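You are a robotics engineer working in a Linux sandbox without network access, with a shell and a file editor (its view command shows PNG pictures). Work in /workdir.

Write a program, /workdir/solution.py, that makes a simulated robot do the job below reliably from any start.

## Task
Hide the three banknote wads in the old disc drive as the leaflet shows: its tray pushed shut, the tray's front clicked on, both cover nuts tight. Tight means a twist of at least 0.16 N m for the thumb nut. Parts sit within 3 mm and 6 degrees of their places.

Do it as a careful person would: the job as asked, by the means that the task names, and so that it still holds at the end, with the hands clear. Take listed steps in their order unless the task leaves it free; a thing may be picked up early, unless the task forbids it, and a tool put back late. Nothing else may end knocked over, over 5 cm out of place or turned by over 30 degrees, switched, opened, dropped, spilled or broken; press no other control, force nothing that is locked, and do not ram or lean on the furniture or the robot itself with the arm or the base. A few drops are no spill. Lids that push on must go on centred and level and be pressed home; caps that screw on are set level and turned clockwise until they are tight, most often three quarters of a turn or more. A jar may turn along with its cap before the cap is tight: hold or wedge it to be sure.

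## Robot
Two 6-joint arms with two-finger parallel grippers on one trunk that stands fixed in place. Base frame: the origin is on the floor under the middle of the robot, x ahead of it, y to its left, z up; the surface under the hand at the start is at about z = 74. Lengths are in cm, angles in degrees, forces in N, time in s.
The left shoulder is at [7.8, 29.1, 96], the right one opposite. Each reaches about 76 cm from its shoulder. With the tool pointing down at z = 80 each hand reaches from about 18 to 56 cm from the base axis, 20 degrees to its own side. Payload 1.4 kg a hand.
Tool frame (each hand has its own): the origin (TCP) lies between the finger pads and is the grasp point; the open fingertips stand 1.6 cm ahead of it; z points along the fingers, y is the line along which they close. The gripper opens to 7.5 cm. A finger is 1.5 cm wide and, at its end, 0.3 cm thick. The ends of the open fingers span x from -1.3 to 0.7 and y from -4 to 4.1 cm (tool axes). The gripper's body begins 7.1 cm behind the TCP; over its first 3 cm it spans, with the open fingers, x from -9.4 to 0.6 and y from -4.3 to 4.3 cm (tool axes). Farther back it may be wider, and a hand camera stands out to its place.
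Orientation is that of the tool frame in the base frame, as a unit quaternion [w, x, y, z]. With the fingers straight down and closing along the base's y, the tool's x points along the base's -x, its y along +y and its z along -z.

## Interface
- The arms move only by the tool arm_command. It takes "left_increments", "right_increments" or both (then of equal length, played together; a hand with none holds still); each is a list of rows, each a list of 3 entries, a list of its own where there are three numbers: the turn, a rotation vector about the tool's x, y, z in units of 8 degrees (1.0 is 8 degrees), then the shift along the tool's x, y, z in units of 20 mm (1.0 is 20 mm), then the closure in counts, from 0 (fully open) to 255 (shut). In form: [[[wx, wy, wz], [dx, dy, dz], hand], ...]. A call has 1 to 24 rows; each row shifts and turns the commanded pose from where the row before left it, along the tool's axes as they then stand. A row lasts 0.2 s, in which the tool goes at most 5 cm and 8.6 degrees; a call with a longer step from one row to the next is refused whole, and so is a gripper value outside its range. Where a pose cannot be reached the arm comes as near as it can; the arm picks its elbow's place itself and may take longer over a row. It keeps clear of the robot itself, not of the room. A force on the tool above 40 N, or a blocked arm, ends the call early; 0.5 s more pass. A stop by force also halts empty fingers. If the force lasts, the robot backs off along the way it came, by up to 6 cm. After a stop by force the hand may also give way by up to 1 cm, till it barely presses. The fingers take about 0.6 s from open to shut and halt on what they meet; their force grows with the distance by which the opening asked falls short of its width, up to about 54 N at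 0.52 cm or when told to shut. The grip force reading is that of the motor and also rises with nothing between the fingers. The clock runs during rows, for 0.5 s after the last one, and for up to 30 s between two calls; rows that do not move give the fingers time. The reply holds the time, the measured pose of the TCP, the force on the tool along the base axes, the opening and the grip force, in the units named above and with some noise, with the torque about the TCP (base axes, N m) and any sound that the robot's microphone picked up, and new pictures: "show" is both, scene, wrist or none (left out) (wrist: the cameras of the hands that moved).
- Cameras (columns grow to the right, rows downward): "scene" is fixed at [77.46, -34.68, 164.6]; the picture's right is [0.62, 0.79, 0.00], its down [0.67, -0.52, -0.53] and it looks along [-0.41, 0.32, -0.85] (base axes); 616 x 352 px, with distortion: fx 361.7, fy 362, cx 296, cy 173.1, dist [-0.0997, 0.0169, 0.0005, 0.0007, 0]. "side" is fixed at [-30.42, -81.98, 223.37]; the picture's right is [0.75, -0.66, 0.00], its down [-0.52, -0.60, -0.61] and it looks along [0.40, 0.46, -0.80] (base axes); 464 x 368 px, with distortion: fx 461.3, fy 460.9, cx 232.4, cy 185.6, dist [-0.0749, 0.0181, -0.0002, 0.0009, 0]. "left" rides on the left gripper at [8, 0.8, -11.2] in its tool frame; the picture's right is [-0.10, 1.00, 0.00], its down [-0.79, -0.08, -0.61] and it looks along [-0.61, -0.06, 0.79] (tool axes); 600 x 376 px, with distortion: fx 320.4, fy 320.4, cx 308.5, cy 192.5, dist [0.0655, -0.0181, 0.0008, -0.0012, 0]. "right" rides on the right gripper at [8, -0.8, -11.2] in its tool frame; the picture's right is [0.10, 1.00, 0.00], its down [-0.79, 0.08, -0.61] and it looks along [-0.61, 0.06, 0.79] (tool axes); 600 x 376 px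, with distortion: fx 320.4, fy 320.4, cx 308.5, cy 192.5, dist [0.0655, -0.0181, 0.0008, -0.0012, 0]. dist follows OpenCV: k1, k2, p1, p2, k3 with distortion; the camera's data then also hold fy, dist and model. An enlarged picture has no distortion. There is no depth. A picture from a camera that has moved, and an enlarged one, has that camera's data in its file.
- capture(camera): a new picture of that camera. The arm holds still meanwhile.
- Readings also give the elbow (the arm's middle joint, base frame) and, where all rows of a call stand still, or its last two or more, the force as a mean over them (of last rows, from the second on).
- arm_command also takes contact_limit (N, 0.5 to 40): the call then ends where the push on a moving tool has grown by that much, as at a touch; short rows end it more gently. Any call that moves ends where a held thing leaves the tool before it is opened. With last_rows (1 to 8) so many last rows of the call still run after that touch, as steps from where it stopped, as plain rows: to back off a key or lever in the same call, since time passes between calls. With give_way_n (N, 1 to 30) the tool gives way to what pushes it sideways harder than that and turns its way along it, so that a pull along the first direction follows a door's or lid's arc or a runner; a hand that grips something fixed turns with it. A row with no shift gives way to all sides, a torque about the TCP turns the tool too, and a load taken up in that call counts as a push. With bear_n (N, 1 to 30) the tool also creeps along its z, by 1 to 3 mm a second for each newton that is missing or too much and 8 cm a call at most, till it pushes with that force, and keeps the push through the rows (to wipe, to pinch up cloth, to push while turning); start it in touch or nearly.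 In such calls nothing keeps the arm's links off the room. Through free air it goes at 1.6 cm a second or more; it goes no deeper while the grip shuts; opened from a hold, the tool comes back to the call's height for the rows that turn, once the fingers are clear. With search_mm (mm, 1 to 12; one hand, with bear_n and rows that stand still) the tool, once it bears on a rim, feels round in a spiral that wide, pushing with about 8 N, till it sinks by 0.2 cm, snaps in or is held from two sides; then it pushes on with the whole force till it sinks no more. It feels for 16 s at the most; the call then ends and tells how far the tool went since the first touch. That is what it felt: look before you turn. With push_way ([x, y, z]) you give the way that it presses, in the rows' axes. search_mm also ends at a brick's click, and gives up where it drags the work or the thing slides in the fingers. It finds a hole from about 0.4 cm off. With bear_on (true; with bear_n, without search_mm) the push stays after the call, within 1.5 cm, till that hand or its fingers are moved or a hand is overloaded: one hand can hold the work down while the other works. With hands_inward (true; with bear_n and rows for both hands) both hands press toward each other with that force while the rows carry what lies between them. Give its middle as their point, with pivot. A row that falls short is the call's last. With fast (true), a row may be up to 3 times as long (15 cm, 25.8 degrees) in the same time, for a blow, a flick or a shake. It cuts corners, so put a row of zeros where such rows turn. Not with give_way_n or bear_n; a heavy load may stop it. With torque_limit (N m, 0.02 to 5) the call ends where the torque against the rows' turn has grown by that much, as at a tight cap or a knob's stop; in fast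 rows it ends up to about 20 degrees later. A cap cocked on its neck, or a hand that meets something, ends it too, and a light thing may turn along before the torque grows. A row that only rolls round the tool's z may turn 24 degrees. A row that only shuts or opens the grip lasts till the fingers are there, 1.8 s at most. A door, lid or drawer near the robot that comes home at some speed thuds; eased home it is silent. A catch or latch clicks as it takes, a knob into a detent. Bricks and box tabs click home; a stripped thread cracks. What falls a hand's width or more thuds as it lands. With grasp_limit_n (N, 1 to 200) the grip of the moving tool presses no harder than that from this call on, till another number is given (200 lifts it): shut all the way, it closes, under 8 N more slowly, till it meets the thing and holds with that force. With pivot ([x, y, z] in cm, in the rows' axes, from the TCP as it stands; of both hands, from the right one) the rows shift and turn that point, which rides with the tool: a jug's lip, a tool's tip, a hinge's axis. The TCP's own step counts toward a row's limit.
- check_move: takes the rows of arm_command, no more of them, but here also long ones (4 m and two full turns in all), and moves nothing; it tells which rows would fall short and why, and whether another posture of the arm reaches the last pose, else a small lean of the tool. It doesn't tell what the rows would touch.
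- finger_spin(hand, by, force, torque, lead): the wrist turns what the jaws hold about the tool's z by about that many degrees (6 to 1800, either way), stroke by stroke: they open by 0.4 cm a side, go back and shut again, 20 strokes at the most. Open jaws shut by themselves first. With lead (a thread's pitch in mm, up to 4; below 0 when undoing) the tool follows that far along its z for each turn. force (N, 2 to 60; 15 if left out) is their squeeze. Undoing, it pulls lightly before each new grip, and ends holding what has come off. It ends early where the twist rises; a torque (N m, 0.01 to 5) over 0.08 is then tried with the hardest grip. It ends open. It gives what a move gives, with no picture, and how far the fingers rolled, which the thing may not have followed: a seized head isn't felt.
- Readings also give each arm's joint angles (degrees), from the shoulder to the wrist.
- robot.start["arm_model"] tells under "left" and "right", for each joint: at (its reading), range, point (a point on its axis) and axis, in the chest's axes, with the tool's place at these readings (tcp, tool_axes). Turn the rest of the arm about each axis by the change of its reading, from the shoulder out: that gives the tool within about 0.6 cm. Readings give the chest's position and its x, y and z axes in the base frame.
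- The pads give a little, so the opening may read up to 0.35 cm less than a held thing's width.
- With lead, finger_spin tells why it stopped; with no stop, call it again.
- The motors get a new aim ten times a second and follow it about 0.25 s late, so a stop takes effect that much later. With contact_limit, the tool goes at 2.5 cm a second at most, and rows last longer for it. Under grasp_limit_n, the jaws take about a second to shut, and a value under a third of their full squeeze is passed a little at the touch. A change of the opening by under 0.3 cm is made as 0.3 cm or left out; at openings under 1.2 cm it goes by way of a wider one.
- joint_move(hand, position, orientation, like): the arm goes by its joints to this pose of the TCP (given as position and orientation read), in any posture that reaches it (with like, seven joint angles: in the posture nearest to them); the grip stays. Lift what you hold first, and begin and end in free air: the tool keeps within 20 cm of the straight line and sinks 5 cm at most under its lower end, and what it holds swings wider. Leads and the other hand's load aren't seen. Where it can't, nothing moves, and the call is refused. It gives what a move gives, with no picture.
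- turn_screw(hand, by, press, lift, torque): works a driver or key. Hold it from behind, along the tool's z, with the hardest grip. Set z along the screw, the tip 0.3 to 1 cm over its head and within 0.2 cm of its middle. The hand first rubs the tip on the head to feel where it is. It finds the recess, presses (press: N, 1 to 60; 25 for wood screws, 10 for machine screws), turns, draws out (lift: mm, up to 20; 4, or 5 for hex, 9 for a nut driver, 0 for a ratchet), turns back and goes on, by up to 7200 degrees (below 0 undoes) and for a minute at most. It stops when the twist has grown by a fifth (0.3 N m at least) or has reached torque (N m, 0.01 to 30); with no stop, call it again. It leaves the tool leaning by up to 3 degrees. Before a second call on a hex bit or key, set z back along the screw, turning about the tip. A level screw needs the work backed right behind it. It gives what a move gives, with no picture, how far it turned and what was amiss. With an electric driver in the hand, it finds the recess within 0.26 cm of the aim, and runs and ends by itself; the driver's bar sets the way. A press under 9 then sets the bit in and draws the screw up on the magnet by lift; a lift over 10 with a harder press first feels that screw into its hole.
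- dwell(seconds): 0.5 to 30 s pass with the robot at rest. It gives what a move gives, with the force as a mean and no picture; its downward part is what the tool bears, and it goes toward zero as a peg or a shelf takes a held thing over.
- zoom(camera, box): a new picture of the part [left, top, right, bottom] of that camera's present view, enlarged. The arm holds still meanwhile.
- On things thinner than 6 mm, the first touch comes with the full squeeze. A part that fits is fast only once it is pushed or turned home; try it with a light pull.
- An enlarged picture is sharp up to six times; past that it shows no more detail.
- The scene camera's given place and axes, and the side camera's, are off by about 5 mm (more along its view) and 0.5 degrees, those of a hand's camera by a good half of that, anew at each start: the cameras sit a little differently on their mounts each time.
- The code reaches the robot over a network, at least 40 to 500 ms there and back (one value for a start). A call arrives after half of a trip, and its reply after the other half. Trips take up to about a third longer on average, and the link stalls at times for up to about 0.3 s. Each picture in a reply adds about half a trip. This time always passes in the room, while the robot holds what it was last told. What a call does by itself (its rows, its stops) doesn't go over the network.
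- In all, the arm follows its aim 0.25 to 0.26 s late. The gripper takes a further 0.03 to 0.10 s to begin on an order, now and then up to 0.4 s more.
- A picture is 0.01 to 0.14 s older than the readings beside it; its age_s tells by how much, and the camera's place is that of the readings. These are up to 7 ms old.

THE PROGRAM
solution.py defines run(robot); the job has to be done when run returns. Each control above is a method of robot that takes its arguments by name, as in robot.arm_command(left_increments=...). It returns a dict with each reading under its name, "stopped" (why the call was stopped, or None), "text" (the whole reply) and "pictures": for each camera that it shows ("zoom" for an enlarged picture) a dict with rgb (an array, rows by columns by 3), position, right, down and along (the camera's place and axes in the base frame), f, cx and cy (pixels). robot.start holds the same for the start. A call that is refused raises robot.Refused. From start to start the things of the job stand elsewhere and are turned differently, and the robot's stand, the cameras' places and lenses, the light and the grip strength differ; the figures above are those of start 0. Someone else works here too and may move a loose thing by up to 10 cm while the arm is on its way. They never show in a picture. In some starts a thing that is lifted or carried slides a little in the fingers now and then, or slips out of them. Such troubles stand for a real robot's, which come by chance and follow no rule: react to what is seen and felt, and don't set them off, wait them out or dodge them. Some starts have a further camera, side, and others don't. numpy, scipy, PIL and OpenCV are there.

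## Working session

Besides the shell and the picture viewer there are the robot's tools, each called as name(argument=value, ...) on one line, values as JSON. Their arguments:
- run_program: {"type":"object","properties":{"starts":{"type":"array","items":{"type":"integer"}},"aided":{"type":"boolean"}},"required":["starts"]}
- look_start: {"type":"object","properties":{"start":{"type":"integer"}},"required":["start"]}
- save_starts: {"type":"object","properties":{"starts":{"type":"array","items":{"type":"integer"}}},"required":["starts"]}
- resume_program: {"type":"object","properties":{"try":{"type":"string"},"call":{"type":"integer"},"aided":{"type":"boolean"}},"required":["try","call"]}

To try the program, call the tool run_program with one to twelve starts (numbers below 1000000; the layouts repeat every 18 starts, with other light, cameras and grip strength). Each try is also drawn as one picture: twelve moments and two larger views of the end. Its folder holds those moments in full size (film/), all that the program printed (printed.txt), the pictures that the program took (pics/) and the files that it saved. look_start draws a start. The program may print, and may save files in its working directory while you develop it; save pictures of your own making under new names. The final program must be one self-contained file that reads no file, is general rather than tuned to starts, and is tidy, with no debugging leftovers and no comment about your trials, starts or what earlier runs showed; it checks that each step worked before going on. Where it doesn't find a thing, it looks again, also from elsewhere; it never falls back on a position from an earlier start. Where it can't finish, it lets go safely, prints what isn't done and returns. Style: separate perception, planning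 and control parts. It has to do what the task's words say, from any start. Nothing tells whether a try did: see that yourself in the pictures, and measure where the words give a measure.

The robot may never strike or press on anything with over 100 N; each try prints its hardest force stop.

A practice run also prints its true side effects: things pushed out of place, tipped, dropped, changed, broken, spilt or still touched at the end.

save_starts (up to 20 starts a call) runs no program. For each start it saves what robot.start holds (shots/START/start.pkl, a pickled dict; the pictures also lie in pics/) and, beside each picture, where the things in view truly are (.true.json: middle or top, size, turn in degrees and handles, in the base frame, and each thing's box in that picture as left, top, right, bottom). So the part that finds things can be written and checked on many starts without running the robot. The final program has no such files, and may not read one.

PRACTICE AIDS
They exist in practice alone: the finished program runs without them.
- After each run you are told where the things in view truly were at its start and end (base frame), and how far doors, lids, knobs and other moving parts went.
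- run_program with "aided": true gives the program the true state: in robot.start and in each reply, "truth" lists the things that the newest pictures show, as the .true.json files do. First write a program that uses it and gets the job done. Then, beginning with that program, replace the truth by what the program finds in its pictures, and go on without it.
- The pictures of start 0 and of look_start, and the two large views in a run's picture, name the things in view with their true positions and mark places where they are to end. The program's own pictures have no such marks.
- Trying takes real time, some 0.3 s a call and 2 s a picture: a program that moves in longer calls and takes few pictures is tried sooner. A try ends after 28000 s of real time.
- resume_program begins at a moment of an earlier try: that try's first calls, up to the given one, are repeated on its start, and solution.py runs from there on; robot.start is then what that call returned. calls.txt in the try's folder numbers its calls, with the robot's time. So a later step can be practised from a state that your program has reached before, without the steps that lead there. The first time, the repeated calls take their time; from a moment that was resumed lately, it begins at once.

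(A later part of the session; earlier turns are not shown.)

```bash
cd /workdir && cat src/f_find.py; cat exp/debug.py
```

```text
class Part:
    """A loose part: what it looks like, how it is held and put in, and what is known of where it is.

    holds: frames in the part, each at the fingertips' lowest point with y along their closing, and the width there.
    approach: the offsets from the goal by which it is brought in. rests: the ways it can lie on a level surface.
    """

    def __init__(self, name, shape, goal, holds, squeeze, approach, rests=(np.eye(4),), symmetry=180):
        self.name, self.shape, self.goal, self.rests, self.symmetry = name, shape, goal, rests, symmetry
        self.holds, self.squeeze, self.approach = holds, squeeze, np.array(approach, float)
        self.radius = np.linalg.norm(shape.points[:, :2], axis=1).max()
        self.pose, self.doubt, self.grasp, self.tone, self.last_view = None, None, None, None, None
        self.seen, self.missed, self.inspected, self.slid = False, False, False, False

    @property
    def holder(self):
        return self.grasp and self.grasp.arm

    def rest_at(self, place):
        """The way of lying that comes nearest to this pose."""
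        return max(self.rests, key=lambda rest: rest[2, :3] @ place[2, :3])

    def levelled(self, place):
        """This pose without its lean."""
        rest = self.rest_at(place)
        return flat_pose(*place[:3, 3], yaw_of(place @ inverse(rest))) @ pose(R=rest[:3, :3])

    def trade(self, other):
        """Swaps what is known of this part and of one that looks like it."""
        for name in ("pose", "doubt", "tone"):
            mine = getattr(self, name)
            setattr(self, name, getattr(other, name))
            setattr(other, name, mine)

    def body(self, slack=None):
        return Body(self.shape, self.pose, None if slack is None else self.doubt + slack, self.holder is not None)

    def stand(self):
        """The room taken by the rails that the part lies on at first."""
        (x0, y0, _), (x1, y1, _) = self.shape.corners[[0, -1]]
        return Body(Shape([((x0, x1), (y0, y1), (-STAND_HEIGHT, -0.05), WOOD)]), self.pose)

    def is_unsure(self):
        """Whether it has slid in the hand and is too slender for the hand's camera to tell just how."""
        return self.slid and self.shape is FRONT

    def lying_spread(self, place, shift, lift, tilt, yaw):
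        """The covariance, along the part's axes, of a part that lies on a level surface."""
        A = adjoint(pose(R=place[:3, :3].T))
        return A @ spread((shift, shift, lift), (tilt, tilt, yaw if self.symmetry else 0.1)) @ A.T

    def held_spread(self, slide):
        """The covariance, along the part's axes, of a part that may have slid so far between the pads."""
        A = adjoint(inverse(self.pose) @ pose(PAD_MIDDLE))
        return A @ spread(np.array([1, 0.3, 1]) * slide, np.array([3, 12, 3]) * slide) @ A.T

    def goals(self, yaw=0.0):
        """The poses that count as its goal: any turn of a round part, else the one nearest to this yaw."""
        if not self.symmetry:
            return [self.goal @ flat_pose(0, 0, 0, angle) for angle in range(0, 360, 30)]
        flip = self.shape is CARD and abs(wrap(yaw - yaw_of(self.goal))) > 90
        return [self.goal @ flat_pose(0, 0, 0, 180 * flip)]


class Scene:
    """The board, the drive with its tray, the loose parts and the stands that some of them lay on."""

    def __init__(self, parts):
        self.parts, self.tray_out, self.stands = parts, TRAY_TRAVEL, []

    def fixed(self):
        tray = pose((0, -self.tray_out, 0))
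        return [Body(BOARD), Body(DRIVE), Body(TRAY, tray), Body(TRAY_BED, tray)]

    def lying(self, but=None):
        return [part for part in self.parts if part is not but and part.pose is not None and part.holder is None]

    def solids(self, but=None):
        return self.fixed() + [part.body() for part in self.lying(but)]

    def near(self, points, margin, but):
        """The solids that come within margin of the box round these points."""
        low, high = points.min(0) - margin, points.max(0) + margin
        outlines = ((body, body.corners()[:, :len(low)]) for body in self.solids(but) + self.stands)
        return [body for body, outline in outlines if (outline.min(0) < high).all() and (outline.max(0) > low).all()]

    def settled(self, part, place):
        """The pose in which a part comes to lie if it is let down from this level one: it may lean on things."""
        box = apply(pose(R=flat_pose(0, 0, 0, -yaw_of(place))[:3, :3] @ place[:3, :3]), part.shape.corners)
        spots = apply(flat_pose(*place[:3, 3], yaw_of(place)), grid(*(steps(r - 0.3, 0.25) for r in box.max(0)[:2]), [0]))
        eye = place[:3, 3] - UP * 2000
        rays = unit(spots - eye)
        underside = eye[2] + rays[:, 2] * part.shape.cast(apply(inverse(place), eye), rays @ place[:3, :3])[0]
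        lifts = np.c_[spots[:, :2] - place[:2, 3], self.surface(spots[:, :2], part) - underside]
        planes = ConvexHull(np.vstack([lifts[np.isfinite(underside)], -50 * UP])).equations
        *normal, offset = min(planes[planes[:, 2] > 0.05], key=lambda plane: -plane[3] / plane[2])
        tilt = np.degrees(np.cross(UP, normal)) * (normal[2] < 0.999)
        return pose(place[:3, 3] - UP * offset / normal[2], turn(*tilt) @ place[:3, :3])

    def clearance(self, points, but=None):
        """Least distance, up to 2 cm, from these points to the table, anything on it, the leaflet or the wall."""
        x, y, z = points.T
        room = min(z.min() + BOARD_THICKNESS, (BOARD_X[1] + 2.5 + 0.5 * z - x).min(), BOARD_Y[1] + 9 - y.max())
        return min(2.0, room, *(body.shape.distance(apply(inverse(body.pose), points)).min()
                                for body in self.near(points, 2, but)))

    def surface(self, places, but=None):
        """Height of what lies uppermost at each of these places (x, y)."""
        heights, eye = np.full(len(places), -BOARD_THICKNESS), np.r_[np.mean(places, axis=0), 2000]
        rays = unit(np.c_[places, np.zeros(len(places))] - eye)
        for body in self.near(places, 0.5, but):
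            back = inverse(body.pose)
            depth = body.shape.cast(apply(back, eye), rays @ back[:3, :3].T)[0]
            heights = np.maximum(heights, eye[2] + depth * rays[:, 2])
        return heights


def locate_board(picture, scene):
    """The world's pose in the robot's base frame, from the fixed camera, and how well it matches."""
    camera, height = camera_pose(picture), TABLE_TOP + BOARD_THICKNESS
    view = View(picture, inverse(pose((47, 0, height))) @ camera)
    A = adjoint(inverse(view.carrier))
    doubt = A @ spread((25, 25, 0.1), (0.05, 0.05, 15)) @ A.T + spread(0.6, 0.5)
    match = register(view, scene.solids(), doubt, 24, steps(15, 3), heights=(0,), tries=5)
    world, eye = camera @ inverse(view.carrier), camera[:3, 3]
    middle = eye + (world[:3, 3] - eye) * (height - eye[2]) / (world[2, 3] - eye[2])
    return flat_pose(*middle, yaw_of(world)), match


def tone(view, body, others):
    """A body's colour, as logarithms of red and blue over green less those of the board.

    It is None where most of the body is hidden or would look like what lies behind it, as black does on shaded steel.
    """
    pixels = view.pixels(apply(view.to_camera(body), body.shape.corners))
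    pixels = grid(*np.linspace(pixels.min(0), pixels.max(0), 36).T)
    rays = unit(np.c_[(pixels - view.centre) / view.focal, np.ones(len(pixels))])
    (depth, paint), (other_depth, other_paint) = view.cast([body], rays), view.cast(others, rays)
    within = view.shows(pixels) & np.isfinite(depth)
    alike = (abs(paint - other_paint).sum(1) < 30) | ((other_paint == STEEL).all(1) & (body.shape is FRONT))
    own = within & (depth < other_depth) & ~alike
    places = grid(np.arange(*BOARD_X, 1.3)[1:-1], np.arange(*BOARD_Y, 1.3)[1:-1], [0])
    board, bare = view.colours(Body(BOARD), places, [*others, body])
    if own.sum() < max(30, 0.35 * within.sum()) or bare.sum() < 20:
        return None
    colour = np.log((np.median(view.sample(pixels[None])[0][own], axis=0) + 1) / (np.median(board[bare], axis=0) + 1))
    return colour[[0, 2]] - colour[1]


def yellowness(colour):
    return colour[0] + 0.4 * colour[1]


def looks_like(part, colour):
    """Tells the black front from a shadow on the blue board, and a wad from one of the other colour."""
    if colour is None:
        return False
    if part.shape is FRONT:
        return colour[0] - colour[1] > 0.2
    if part.shape in (THICK_WAD, SLIM_WAD):
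        return colour[1] < -0.25 and (part.tone is None or abs(yellowness(colour) - yellowness(part.tone)) < 0.12)
    return True


def sort_wads(first, second, slim):
    """Makes the yellowest of the three wads the slim one, and the thick one nearer to the tray the first."""
    yellowest = max((first, second, slim), key=lambda wad: yellowness(wad.tone))
    if yellowest is not slim:
        yellowest.trade(slim)
        for wad in (yellowest, slim):
            wad.pose = flat_pose(*wad.pose[:2, 3], 0, yaw_of(wad.pose)) @ wad.rests[0]
            wad.doubt = wad.doubt + wad.lying_spread(wad.pose, 0.2, 0.1, 0.2, 1)
    if first.pose[1, 3] > second.pose[1, 3]:
        first.trade(second)


def numerals_side(view, body):
    """Above zero if a wad's dark numerals lie on its -x side, as in the leaflet."""
    (near, near_seen), (far, far_seen) = (
        view.colours(body, grid(side * np.arange(1.3, 2.3, 0.1), steps(1.9, 0.1), body.shape.high[-1:, 2]), [body])
        for side in SIDES)
    seen = near_seen & far_seen
    return np.log(far[seen, 0].mean() / near[seen, 0].mean()) if seen.sum() > 100 else 0.0


def candidates(view, part, scene, centre, reach, highest):
    """Likely places of a part within reach of centre, from a coarse scan of the view."""
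    found, tile = [], 14.0
    for middle in centre + grid(*(steps(max(0.0, r - tile / 2), tile) for r in np.broadcast_to(reach, 2))):
        local = apply(inverse(view.camera), np.c_[middle + grid(steps(5, 2.5), steps(5, 2.5)), np.zeros(25)])
        shown = (local[:, 2] > 3) & view.shows(view.pixels(local))
        if shown.sum() < 2:
            continue
        seen_at, distance = apply(view.camera, local[shown]).mean(0), np.linalg.norm(local[shown], axis=1).mean()
        small = view.reduced(int(np.ceil(min(part.radius, 6) * view.focal[0] / distance / 45)))
        step = 2.5 * distance / small.focal[0]
        places = middle + grid(steps(tile / 2, step), steps(tile / 2, step))
        places = np.c_[places, scene.surface(places, part)]
        places = places[(places[:, 2] < highest) & (places[:, 0] < BOARD_X[1] - 1)]
        yaws = np.arange(0, min(180, part.symmetry + 1), 9 if part.radius < 6 else 6)
        for yaw, rest in itertools.product(yaws, part.rests[:3]) if len(places) else ():
            body = Body(part.shape, flat_pose(*seen_at, yaw) @ rest)
            edges = body.edges(small, [body, Body(GROUND)]).thinned(50)
            scores = small.scan([edges], (places - seen_at) @ view.camera[:3, :3])
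            found += [(scores[k], flat_pose(*places[k], yaw)) for k in peaks(scores, places, 2, part.radius)]
    if not found:
        return []
    apart = np.array([np.r_[place[:2, 3], part.radius / 2 * np.cos(np.radians(2 * yaw_of(place) + (0, 90)))]
                      for _, place in found])
    return [found[k][1] for k in peaks([score for score, _ in found], apart, 6, 0.5 * part.radius)]


def fit_part(view, part, scene, place, tilt=0.2):
    """Fits a part that lies near this pose, with the camera held fixed."""
    tilt += min(8.0, tilt_of(place @ inverse(part.rest_at(place))))
    on_stand = part.rests[0][2, 3] > -part.shape.corners[:, 2].min()
    body = Body(part.shape, place, part.lying_spread(place, 1.0, 0.03 + 0.2 * on_stand + tilt / 12, tilt, 8))
    track(view, [body], spread(1e-3, 1e-3), (7, 5, 3, 2, 1.5), scene.solids(part))
    return body


def let_down(view, part, scene, place):
    """Where a part comes to lie that shows in the view as it would at this level pose."""
    eye, sights = view.camera[:3, 3], apply(place, part.shape.corners) - view.camera[:3, 3]
    for _ in range(3):
        corners = apply(scene.settled(part, place), part.shape.corners)
        seen = eye + sights * (corners[:, 2:] - eye[2]) / sights[:, 2:]
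        before, after = ((points - points.mean(0)) @ (1, 1j, 0) for points in (corners, seen))
        place = pose(seen.mean(0), turn(z=np.angle(np.vdot(before, after), deg=True))) @ shifted(place, -corners.mean(0))
    return scene.settled(part, place)


def fit_any_way_up(view, part, scene, place):
    """The best fit of a part near this pose in each of the ways it can lie."""
    asides, floor = (-0.5, 0, 0.5) if len(part.rests) > 1 else (0,), place @ inverse(part.rest_at(place))
    return [max((fit_part(view, part, scene, floor @ flat_pose(aside, 0, 0, yaw) @ rest) for aside in asides),
                key=lambda body: body.evidence) for rest in part.rests for yaw in (0, 180)]


def fit_lengthwise(view, part, scene, place):
    """The best fit of a long part that may lie some way off this pose along its length."""
    level = part.levelled(place)
    return max((fit_part(view, part, scene, scene.settled(part, level @ pose((0, along, 0)))) for along in steps(7, 0.7)),
               key=lambda body: body.evidence)


def is_seen_through(view, body, solids):
    """Whether the view shows edges that the body would hide if it were truly there."""
    hidden, found = 0.0, 0.0
    for solid in solids:
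        edges = solid.edges(view, solids)
        local = apply(view.to_camera(solid), edges.points)
        behind = view.cast([body], unit(local))[0] < np.linalg.norm(local, axis=1) - 0.02
        hidden += edges.in_picture(view)[2][behind].sum()
        found += edges.search(view, 1.5)[2][behind].sum()
    return found > 0.55 * hidden + 2


def search(view, part, scene, centre, reach, highest=0.1):
    """The best fit of a part within reach of centre, on a surface no higher than highest, or None."""
    def plausible(body):
        if view.share_shown(body) < (0.45 if part.radius > 7 else 0.8):
            return False
        solids = scene.solids(part)
        return (looks_like(part, tone(view, body, solids)) and not is_seen_through(view, body, solids)
                and scene.clearance(apply(body.pose, np.vstack([part.shape.points, inside])), part) > -0.45)

    inside, fits = (part.shape.corners + part.shape.corners.mean(0) * 9) / 10, []
    for place, rest in itertools.product(candidates(view, part, scene, centre, reach, highest), part.rests[:3]):
        level = fit_part(view, part, scene, place @ rest)
        leaning = fit_part(view, part, scene, let_down(view, part, scene, place @ rest), 12) if highest > 1 else level
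        fits.append(leaning if leaning.match > level.match + 0.06 else level)
    for body in sorted(fits, key=lambda fit: -fit.evidence):
        if body.match < 0.4 or not plausible(body):
            continue
        if part.shape is FRONT:
            body = fit_lengthwise(view, part, scene, body.pose)
        if part.symmetry > 180:
            body = max([body, *fit_any_way_up(view, part, scene, body.pose)], key=lambda fit: fit.evidence)
        if part.shape in (THICK_WAD, SLIM_WAD) and numerals_side(view, body) < 0:
            body = fit_part(view, part, scene, body.pose @ flat_pose(0, 0, 0, 180))
        if body.match > (0.5 if part.shape is FRONT else 0.6):
            return body
    return None


class Eye:
    """A hand's camera. Each look tells where the hand and the parts in view truly are."""

    BOARD_SLACK = spread((0.1, 0.1, 0.02), (0.05, 0.05, 0.4))

    def __init__(self, arm, other, scene, picture):
        self.arm, self.other, self.scene = arm, other, scene
        self.mount = find_mount(picture, inverse(arm.read_pose) @ camera_pose(picture), arm.opening)[0]
        self.view, self.match = None, 0.0

    def look(self, picture):
        """Takes in a picture. Returns False if it shows the scene otherwise than expected."""
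        arm = self.arm
        expected, doubt = arm.filter.expect(arm.joints, arm.lean)
        self.view = view = View(picture, expected, self.mount)
        view.hide_gripper(arm.opening)
        view.hide_other_hand(self.other.tool, self.other.opening)
        fixed = self.scene.fixed()
        fixed[0].spread = self.BOARD_SLACK
        parts = {part: part.body(part.held_spread(0.03) if part.holder else part.lying_spread(part.pose, 0.05, 0.02, 0.1, 0.4))
                 for part in self.scene.parts if part.pose is not None and part.holder in (None, arm) and not part.missed}
        for part, body in parts.items():
            if body.held:
                self._find_in_hand(part, body, fixed)
        bodies = fixed + [body for body in parts.values() if view.share_shown(body) > 0]
        self.match = self._place_camera(bodies, doubt)
        in_shade = any(body.held and body.shape is COVER for body in bodies)
        placed = self.match >= (0.3 if in_shade else 0.4)
        if placed:
            arm.filter.learn(view.carrier, view.doubt)
        else:
            view.carrier = expected
        for part, body in parts.items():
            if placed or body.held:
                self._note(part, body)
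        may_be_hidden = any(part.missed and part.radius > 9 for part in self.scene.parts)
        return placed or may_be_hidden or sum(body.seen for body in bodies if not body.held) < 50

    def _find_in_hand(self, part, body, fixed):
        """Looks further afield for a held part, unless it looks just as it did in the last view."""
        def fit(place, slide, reaches=(7, 5, 3, 2, 1.5)):
            trial = Body(part.shape, place, part.doubt + part.held_spread(slide), held=True)
            track(self.view, [trial], spread(1e-3, 1e-3), reaches, fixed)
            return trial

        earlier, part.last_view = part.last_view, self.view
        if earlier is not None and self.view.likeness(earlier, body) > 0.8:
            return
        staying, about = fit(part.pose, 0.06, (3, 2, 1.5)), pose(PAD_MIDDLE)
        slides = [about @ pose((x, 0, z), turn(y=angle)) @ inverse(about)
                  for x, z, angle in grid((-0.5, 0, 0.5), (0, 0.5), (-12, 0, 12))]
        best = max((fit(slide @ part.pose, 0.4) for slide in slides), key=lambda trial: trial.match)
        if best.match > max(0.4, staying.match + 0.12):
            body.pose, body.spread = best.pose, part.doubt + part.held_spread(0.3)
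            part.slid |= abs(best.corners() - part.body().corners()).max() > 0.45
        else:
            body.pose, body.spread = staying.pose, part.doubt + part.held_spread(0.06)

    def _place_camera(self, bodies, doubt):
        view, resting = self.view, [body for body in bodies if not body.held]
        sigma = np.sqrt(np.diag(doubt))
        reach = 2.5 * (sigma[:3].max() + np.radians(sigma[3:].max()) * max(0.0, view.carrier[2, 3]))
        expected, places = view.carrier, [body.pose for body in bodies]
        if reach < 0.6:
            track(view, bodies, doubt)
            if overall_match(resting) > 0.55:
                return overall_match(resting)
            view.carrier = expected
            for body, place in zip(bodies, places):
                body.pose = place
        wide = reach > 2.5
        register(view, bodies, doubt, np.clip(reach, 1.2, 7), steps(2.5 * sigma[3:].max() - 2, 3) if wide else (0,),
                 heights=(-2, 0, 2) if wide else (-0.5, 0.5), coarse=2 if wide else 1, tries=5 if wide else 3)
        return overall_match(resting)

    def _note(self, part, body):
        part.seen = body.match > 0.45 and body.seen > 1.5 * part.radius
        if part.seen:
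            part.pose, part.doubt = body.pose, body.doubt


def find(views, part, scene, centre, reach, highest=0.1, wary=True):
    """Searches these views for a part and notes its best fit. Returns whether there is one.

    Any dark gap looks a little like the black front, so a wary search asks for more evidence of it.
    """
    fits = [(search(view, part, scene, np.array(centre, float), reach, highest), view) for view in views]
    fits = [(body, view) for body, view in fits if body is not None and body.evidence > 20 * (wary and part.shape is FRONT)]
    if fits:
        body, view = max(fits, key=lambda fit: fit[0].evidence)
        part.pose, part.doubt = body.pose, body.doubt + part.lying_spread(body.pose, 0.25, 0.05, 0.2, 1.5)
        part.seen, part.missed, part.inspected = True, False, False
        part.tone = tone(view, body, scene.solids(part)) if part.tone is None else part.tone
    return bool(fits)


def find_in_air(view, part, scene, place):
    """Where a view shows a part that the other hand holds out at about this place."""
    fits = [Body(part.shape, moved(place, np.r_[aside, 0, 0, 0, 0, 0]), spread(0.35, 2)) for aside in (-0.4, 0, 0.4)]
    for body in fits:
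        track(view, [body], spread(1e-3, 1e-3), (10, 7, 5, 3, 2), scene.solids(), [view.carrier, place])
    best = max(fits, key=lambda body: body.evidence)
    return best.pose if best.match > 0.5 else place


def find_tray(view, scene):
    """How far the tray stands out of the drive, and how well it matches there."""
    board, drive, tray, bed = scene.fixed()
    shifts = np.outer(scene.tray_out - np.arange(0, TRAY_TRAVEL + 0.1, 0.1), (0, 1, 0))
    scores = view.scan([body.edges(view, [board, drive, tray, bed]) for body in (tray, bed)], shifts @ view.camera[:3, :3])
    tray.pose = bed.pose = shifted(tray.pose, shifts[scores.argmax()])
    tray.spread = bed.spread = spread((0.03, 0.5, 0.03), 0.1)
    match = track(view, [tray, bed], spread(1e-3, 1e-3), others=[board, drive])
    return -np.average([tray.pose[1, 3], bed.pose[1, 3]], weights=[1 / tray.doubt[1, 1], 1 / bed.doubt[1, 1]]), match


import pickle as _pickle, traceback as _tb, base64 as _b64, time as _time
np.set_printoptions(suppress=True, precision=2, linewidth=200)
LOG, _D = [], {'depth': 0, 'rec': None, 'job': None, 'base': 0, 'check': {}}
class _Recorder:
    def __init__(self, robot): self._r = robot; self.start = robot.start; self.Refused = robot.Refused; self.calls = []
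    def __getattr__(self, name):
        def call(**kw):
            r = getattr(self._r, name)(**kw); self.calls.append((name, kw, r))
            if r.get('stopped'): _say('STOPPED', r['stopped'])
            if r.get('heard'): _say('SOUND', r.get('heard')); _print(_n(), r.get('heard'))
            if 'out of reach' in r['text']: _say('SHORT', [l for l in r['text'].split('\n') if 'out of reach' in l])
            return r
        return call
def _n(): return _D['base'] + len(_D['rec'].calls)
_LOGF = open('log.txt', 'w'); _print = print
def print(*a):
    _print(*a, file=_LOGF); _LOGF.flush()
    if not str(a[0]).startswith('====='): _print(_n(), *[str(x)[-700:] for x in a])
def _say(*a): _print('%4d' % _n(), '  ' * _D['depth'], *a, file=_LOGF)
def _fmt(x):
    if isinstance(x, Part): return x.name
    if isinstance(x, Arm): return x.name
    if isinstance(x, Grasp): return f'<{x.arm.name} p{x.pitch} h{yaw_of(x.tool):.0f} w{x.width}>'
    if isinstance(x, np.ndarray) and x.shape == (4, 4): return f'[{x[0,3]:.2f} {x[1,3]:.2f} {x[2,3]:.2f} y{yaw_of(x):.1f} t{tilt_of(x):.1f}]'
    if isinstance(x, (float, np.floating)): return f'{x:.2f}'
    if isinstance(x, (tuple, list)): return '(' + ' '.join(map(_fmt, x[:6 if len(x) < 9 else 1])) + ')'
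    if isinstance(x, np.ndarray) and x.size > 12: return '..'
    if isinstance(x, np.ndarray): return str(x).replace('\n', '')
    if isinstance(x, (View, Scene)): return type(x).__name__
    return str(x)
def _trace(cls, name, before=True, extra=None):
    f = getattr(cls, name, None) if cls else globals().get(name)
    if f is None: return
    def g(*a, **k):
        args = ' '.join(_fmt(x) for x in (a[1:] if cls else a)); n0 = _n()
        if before: _say(name, args)
        _D['depth'] += 1
        try: r = f(*a, **k)
        finally: _D['depth'] -= 1
        if not before or r is not None: _say(name, '' if before else args, '->', _fmt(r), f'({_n() - n0})', extra(*a) if extra else '')
        return r
    if cls: setattr(cls, name, g)
    else: globals()[name] = g
for _name in [k for k, v in vars(Job).items() if callable(v) and not isinstance(v, staticmethod) and k not in ('__init__', 'steps', 'look', 'load', 'travel', 'park', 'spot', 'persist', 'view_round')]: _trace(Job, _name)
_off = lambda arm, T, *a: offset_between(arm.tool, T)
for _name in ('settle', 'lower', 'push'): _trace(Arm, _name, False, _off)
_trace(Arm, 'is_tied', False); _trace(Arm, 'wring', False, lambda arm, p, *a: 'twist %.2f' % arm.twist_about(p)); _trace(Arm, 'turn_against', False, lambda arm, *a: 'twist %.2f' % arm.twist_about(apply(arm.tool, PAD_MIDDLE)))
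_trace(Arm, 'shut', False, lambda arm, *a: (arm.opening, arm.reply[arm.name + '_grip_force']))
_trace(Planner, 'transfer', False); _trace(Planner, 'turn_over', False); _trace(Planner, 'place_aside', False); _trace(Planner, 'stroke', False); _trace(None, 'find', False, lambda v, p, *a: (_fmt(p.pose), p.tone)); _trace(None, 'find_tray', False); _trace(None, 'find_in_air', False)
_look = Eye.look
_note = Eye._note
def _note2(self, part, body):
    _note(self, part, body)
    if body.seen: _D['notes'].append((self.scene.parts.index(part), body.pose, body.held, body.match, body.seen))
Eye._note = _note2
def _look2(self, picture):
    _D['notes'] = []; before = self.arm.tool; ok = _look(self, picture); v = self.view
    txt = ' '.join(f"{self.scene.parts[i].name.split()[-1]}{'*' * h}:{m:.2f}/{s:.0f}" + (_fmt(v.carrier @ T if h else T) if h or self.scene.parts[i] is _D.get('part') else '') for i, T, h, m, s in _D['notes'])
    _say('look', self.arm.name, f'{self.match:.2f}' + '' if ok else 'FAILED %.2f' % self.match, offset_between(before, v.carrier), txt)
    LOG.append(dict(n=_n(), k=len(_D['rec'].calls) - 1, arm=self.arm.name, carrier=v.carrier, mount=self.mount, opening=self.arm.opening, notes=_D['notes'], tray=self.scene.tray_out, ok=ok, joints=self.arm.joints, aim=self.arm.aim))
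    return ok
Eye.look = _look2
_pick = Job.pick
def _pick2(self, part, *a): _D['part'] = part; return _pick(self, part, *a)
Job.pick = _pick2
_send = Arm.send
def _send2(self, aims, *a, **k):
    r = _send(self, aims, *a, **k); _D.setdefault('path', []).append((_n(), self.name, self.tool, self.joints, self.aim, self.opening)); return r
Arm.send = _send2
def _state(job):
    return dict(n=_n(), start=_D['start'], world=job.world, parked=[a.name for a in job.parked], tray=job.scene.tray_out, stands=[b.pose for b in job.scene.stands],
                arms=[dict(f=(a.filter.state, a.filter.doubt, a.filter.last), mount=job.eyes[a].mount, v={k: v for k, v in vars(a).items() if k not in ('robot', 'kinematics', 'filter', 'reply')}) for a in job.arms],
                parts=[{k: getattr(p, k) for k in ('pose', 'doubt', 'tone', 'seen', 'missed', 'inspected')} for p in job.scene.parts])
_init, _steps = Job.__init__, Job.steps
def _init2(self, robot):
    S = globals().get('RESUME')
    if S is None:
        _D['start'] = {k: v for k, v in dict(robot.start).items() if k not in ('pictures', 'text', 'truth')}
        return _init(self, robot)
    S = _pickle.loads(_b64.b64decode(S)); _D['base'] = S['n']; robot.start = _D['start'] = S['start']; _D['skip'] = S['step']
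    self.scene = Scene(make_parts()); self.world = S['world']; self.scene.tray_out = S['tray']; self.robot = robot
    self.arms = [Arm(robot, n, self.world) for n in ('left', 'right')]; self.eyes = {}
    for a, s in zip(self.arms, S['arms']):
        a.filter.state, a.filter.doubt, a.filter.last = s['f']; vars(a).update(s['v']); a.aim = a.aim - vars(a).pop('bias', 0)
        e = self.eyes[a] = Eye.__new__(Eye); e.other = self.arms[a is self.arms[0]]; e.arm, e.scene, e.mount, e.view, e.match = a, self.scene, s['mount'], None, 0.0
    for p, s in zip(self.scene.parts, S['parts']): vars(p).update(s)
    self.scene.stands = [Body(sh, T) for sh, T in zip((p.stand().shape for p in self.scene.parts[2:4]), S['stands'])] if S['stands'] else []
    self.planner = Planner(self.arms, self.scene); self.parked = {a for a in self.arms if a.name in S['parked']}
def _steps2(self):
    def wrapped(k, name, f):
        def g():
            _D['check'].setdefault(k, dict(_state(self), step=k)); print('=====', k, name, 'call', _n(), 'cpu %.0f' % _time.process_time()); f()
        return name, g
    return [wrapped(k, *s) for k, s in enumerate(_steps(self)) if _D.get('skip', 0) <= k <= globals().get('LAST', 99) and k not in globals().get('SKIP', ())]
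Job.__init__, Job.steps = _init2, _steps2
_inner_run = run
def run(robot):
    rec = _D['rec'] = _Recorder(robot)
    try: _inner_run(rec)
    except Exception: print(_tb.format_exc())
    print('end', _n(), 'cpu %.0f' % _time.process_time())
    _pickle.dump(dict(start=dict(robot.start), calls=rec.calls, log=LOG, check=_D['check'], path=_D.get('path'), base=_D['base']), open('rec.pkl', 'wb'))
```

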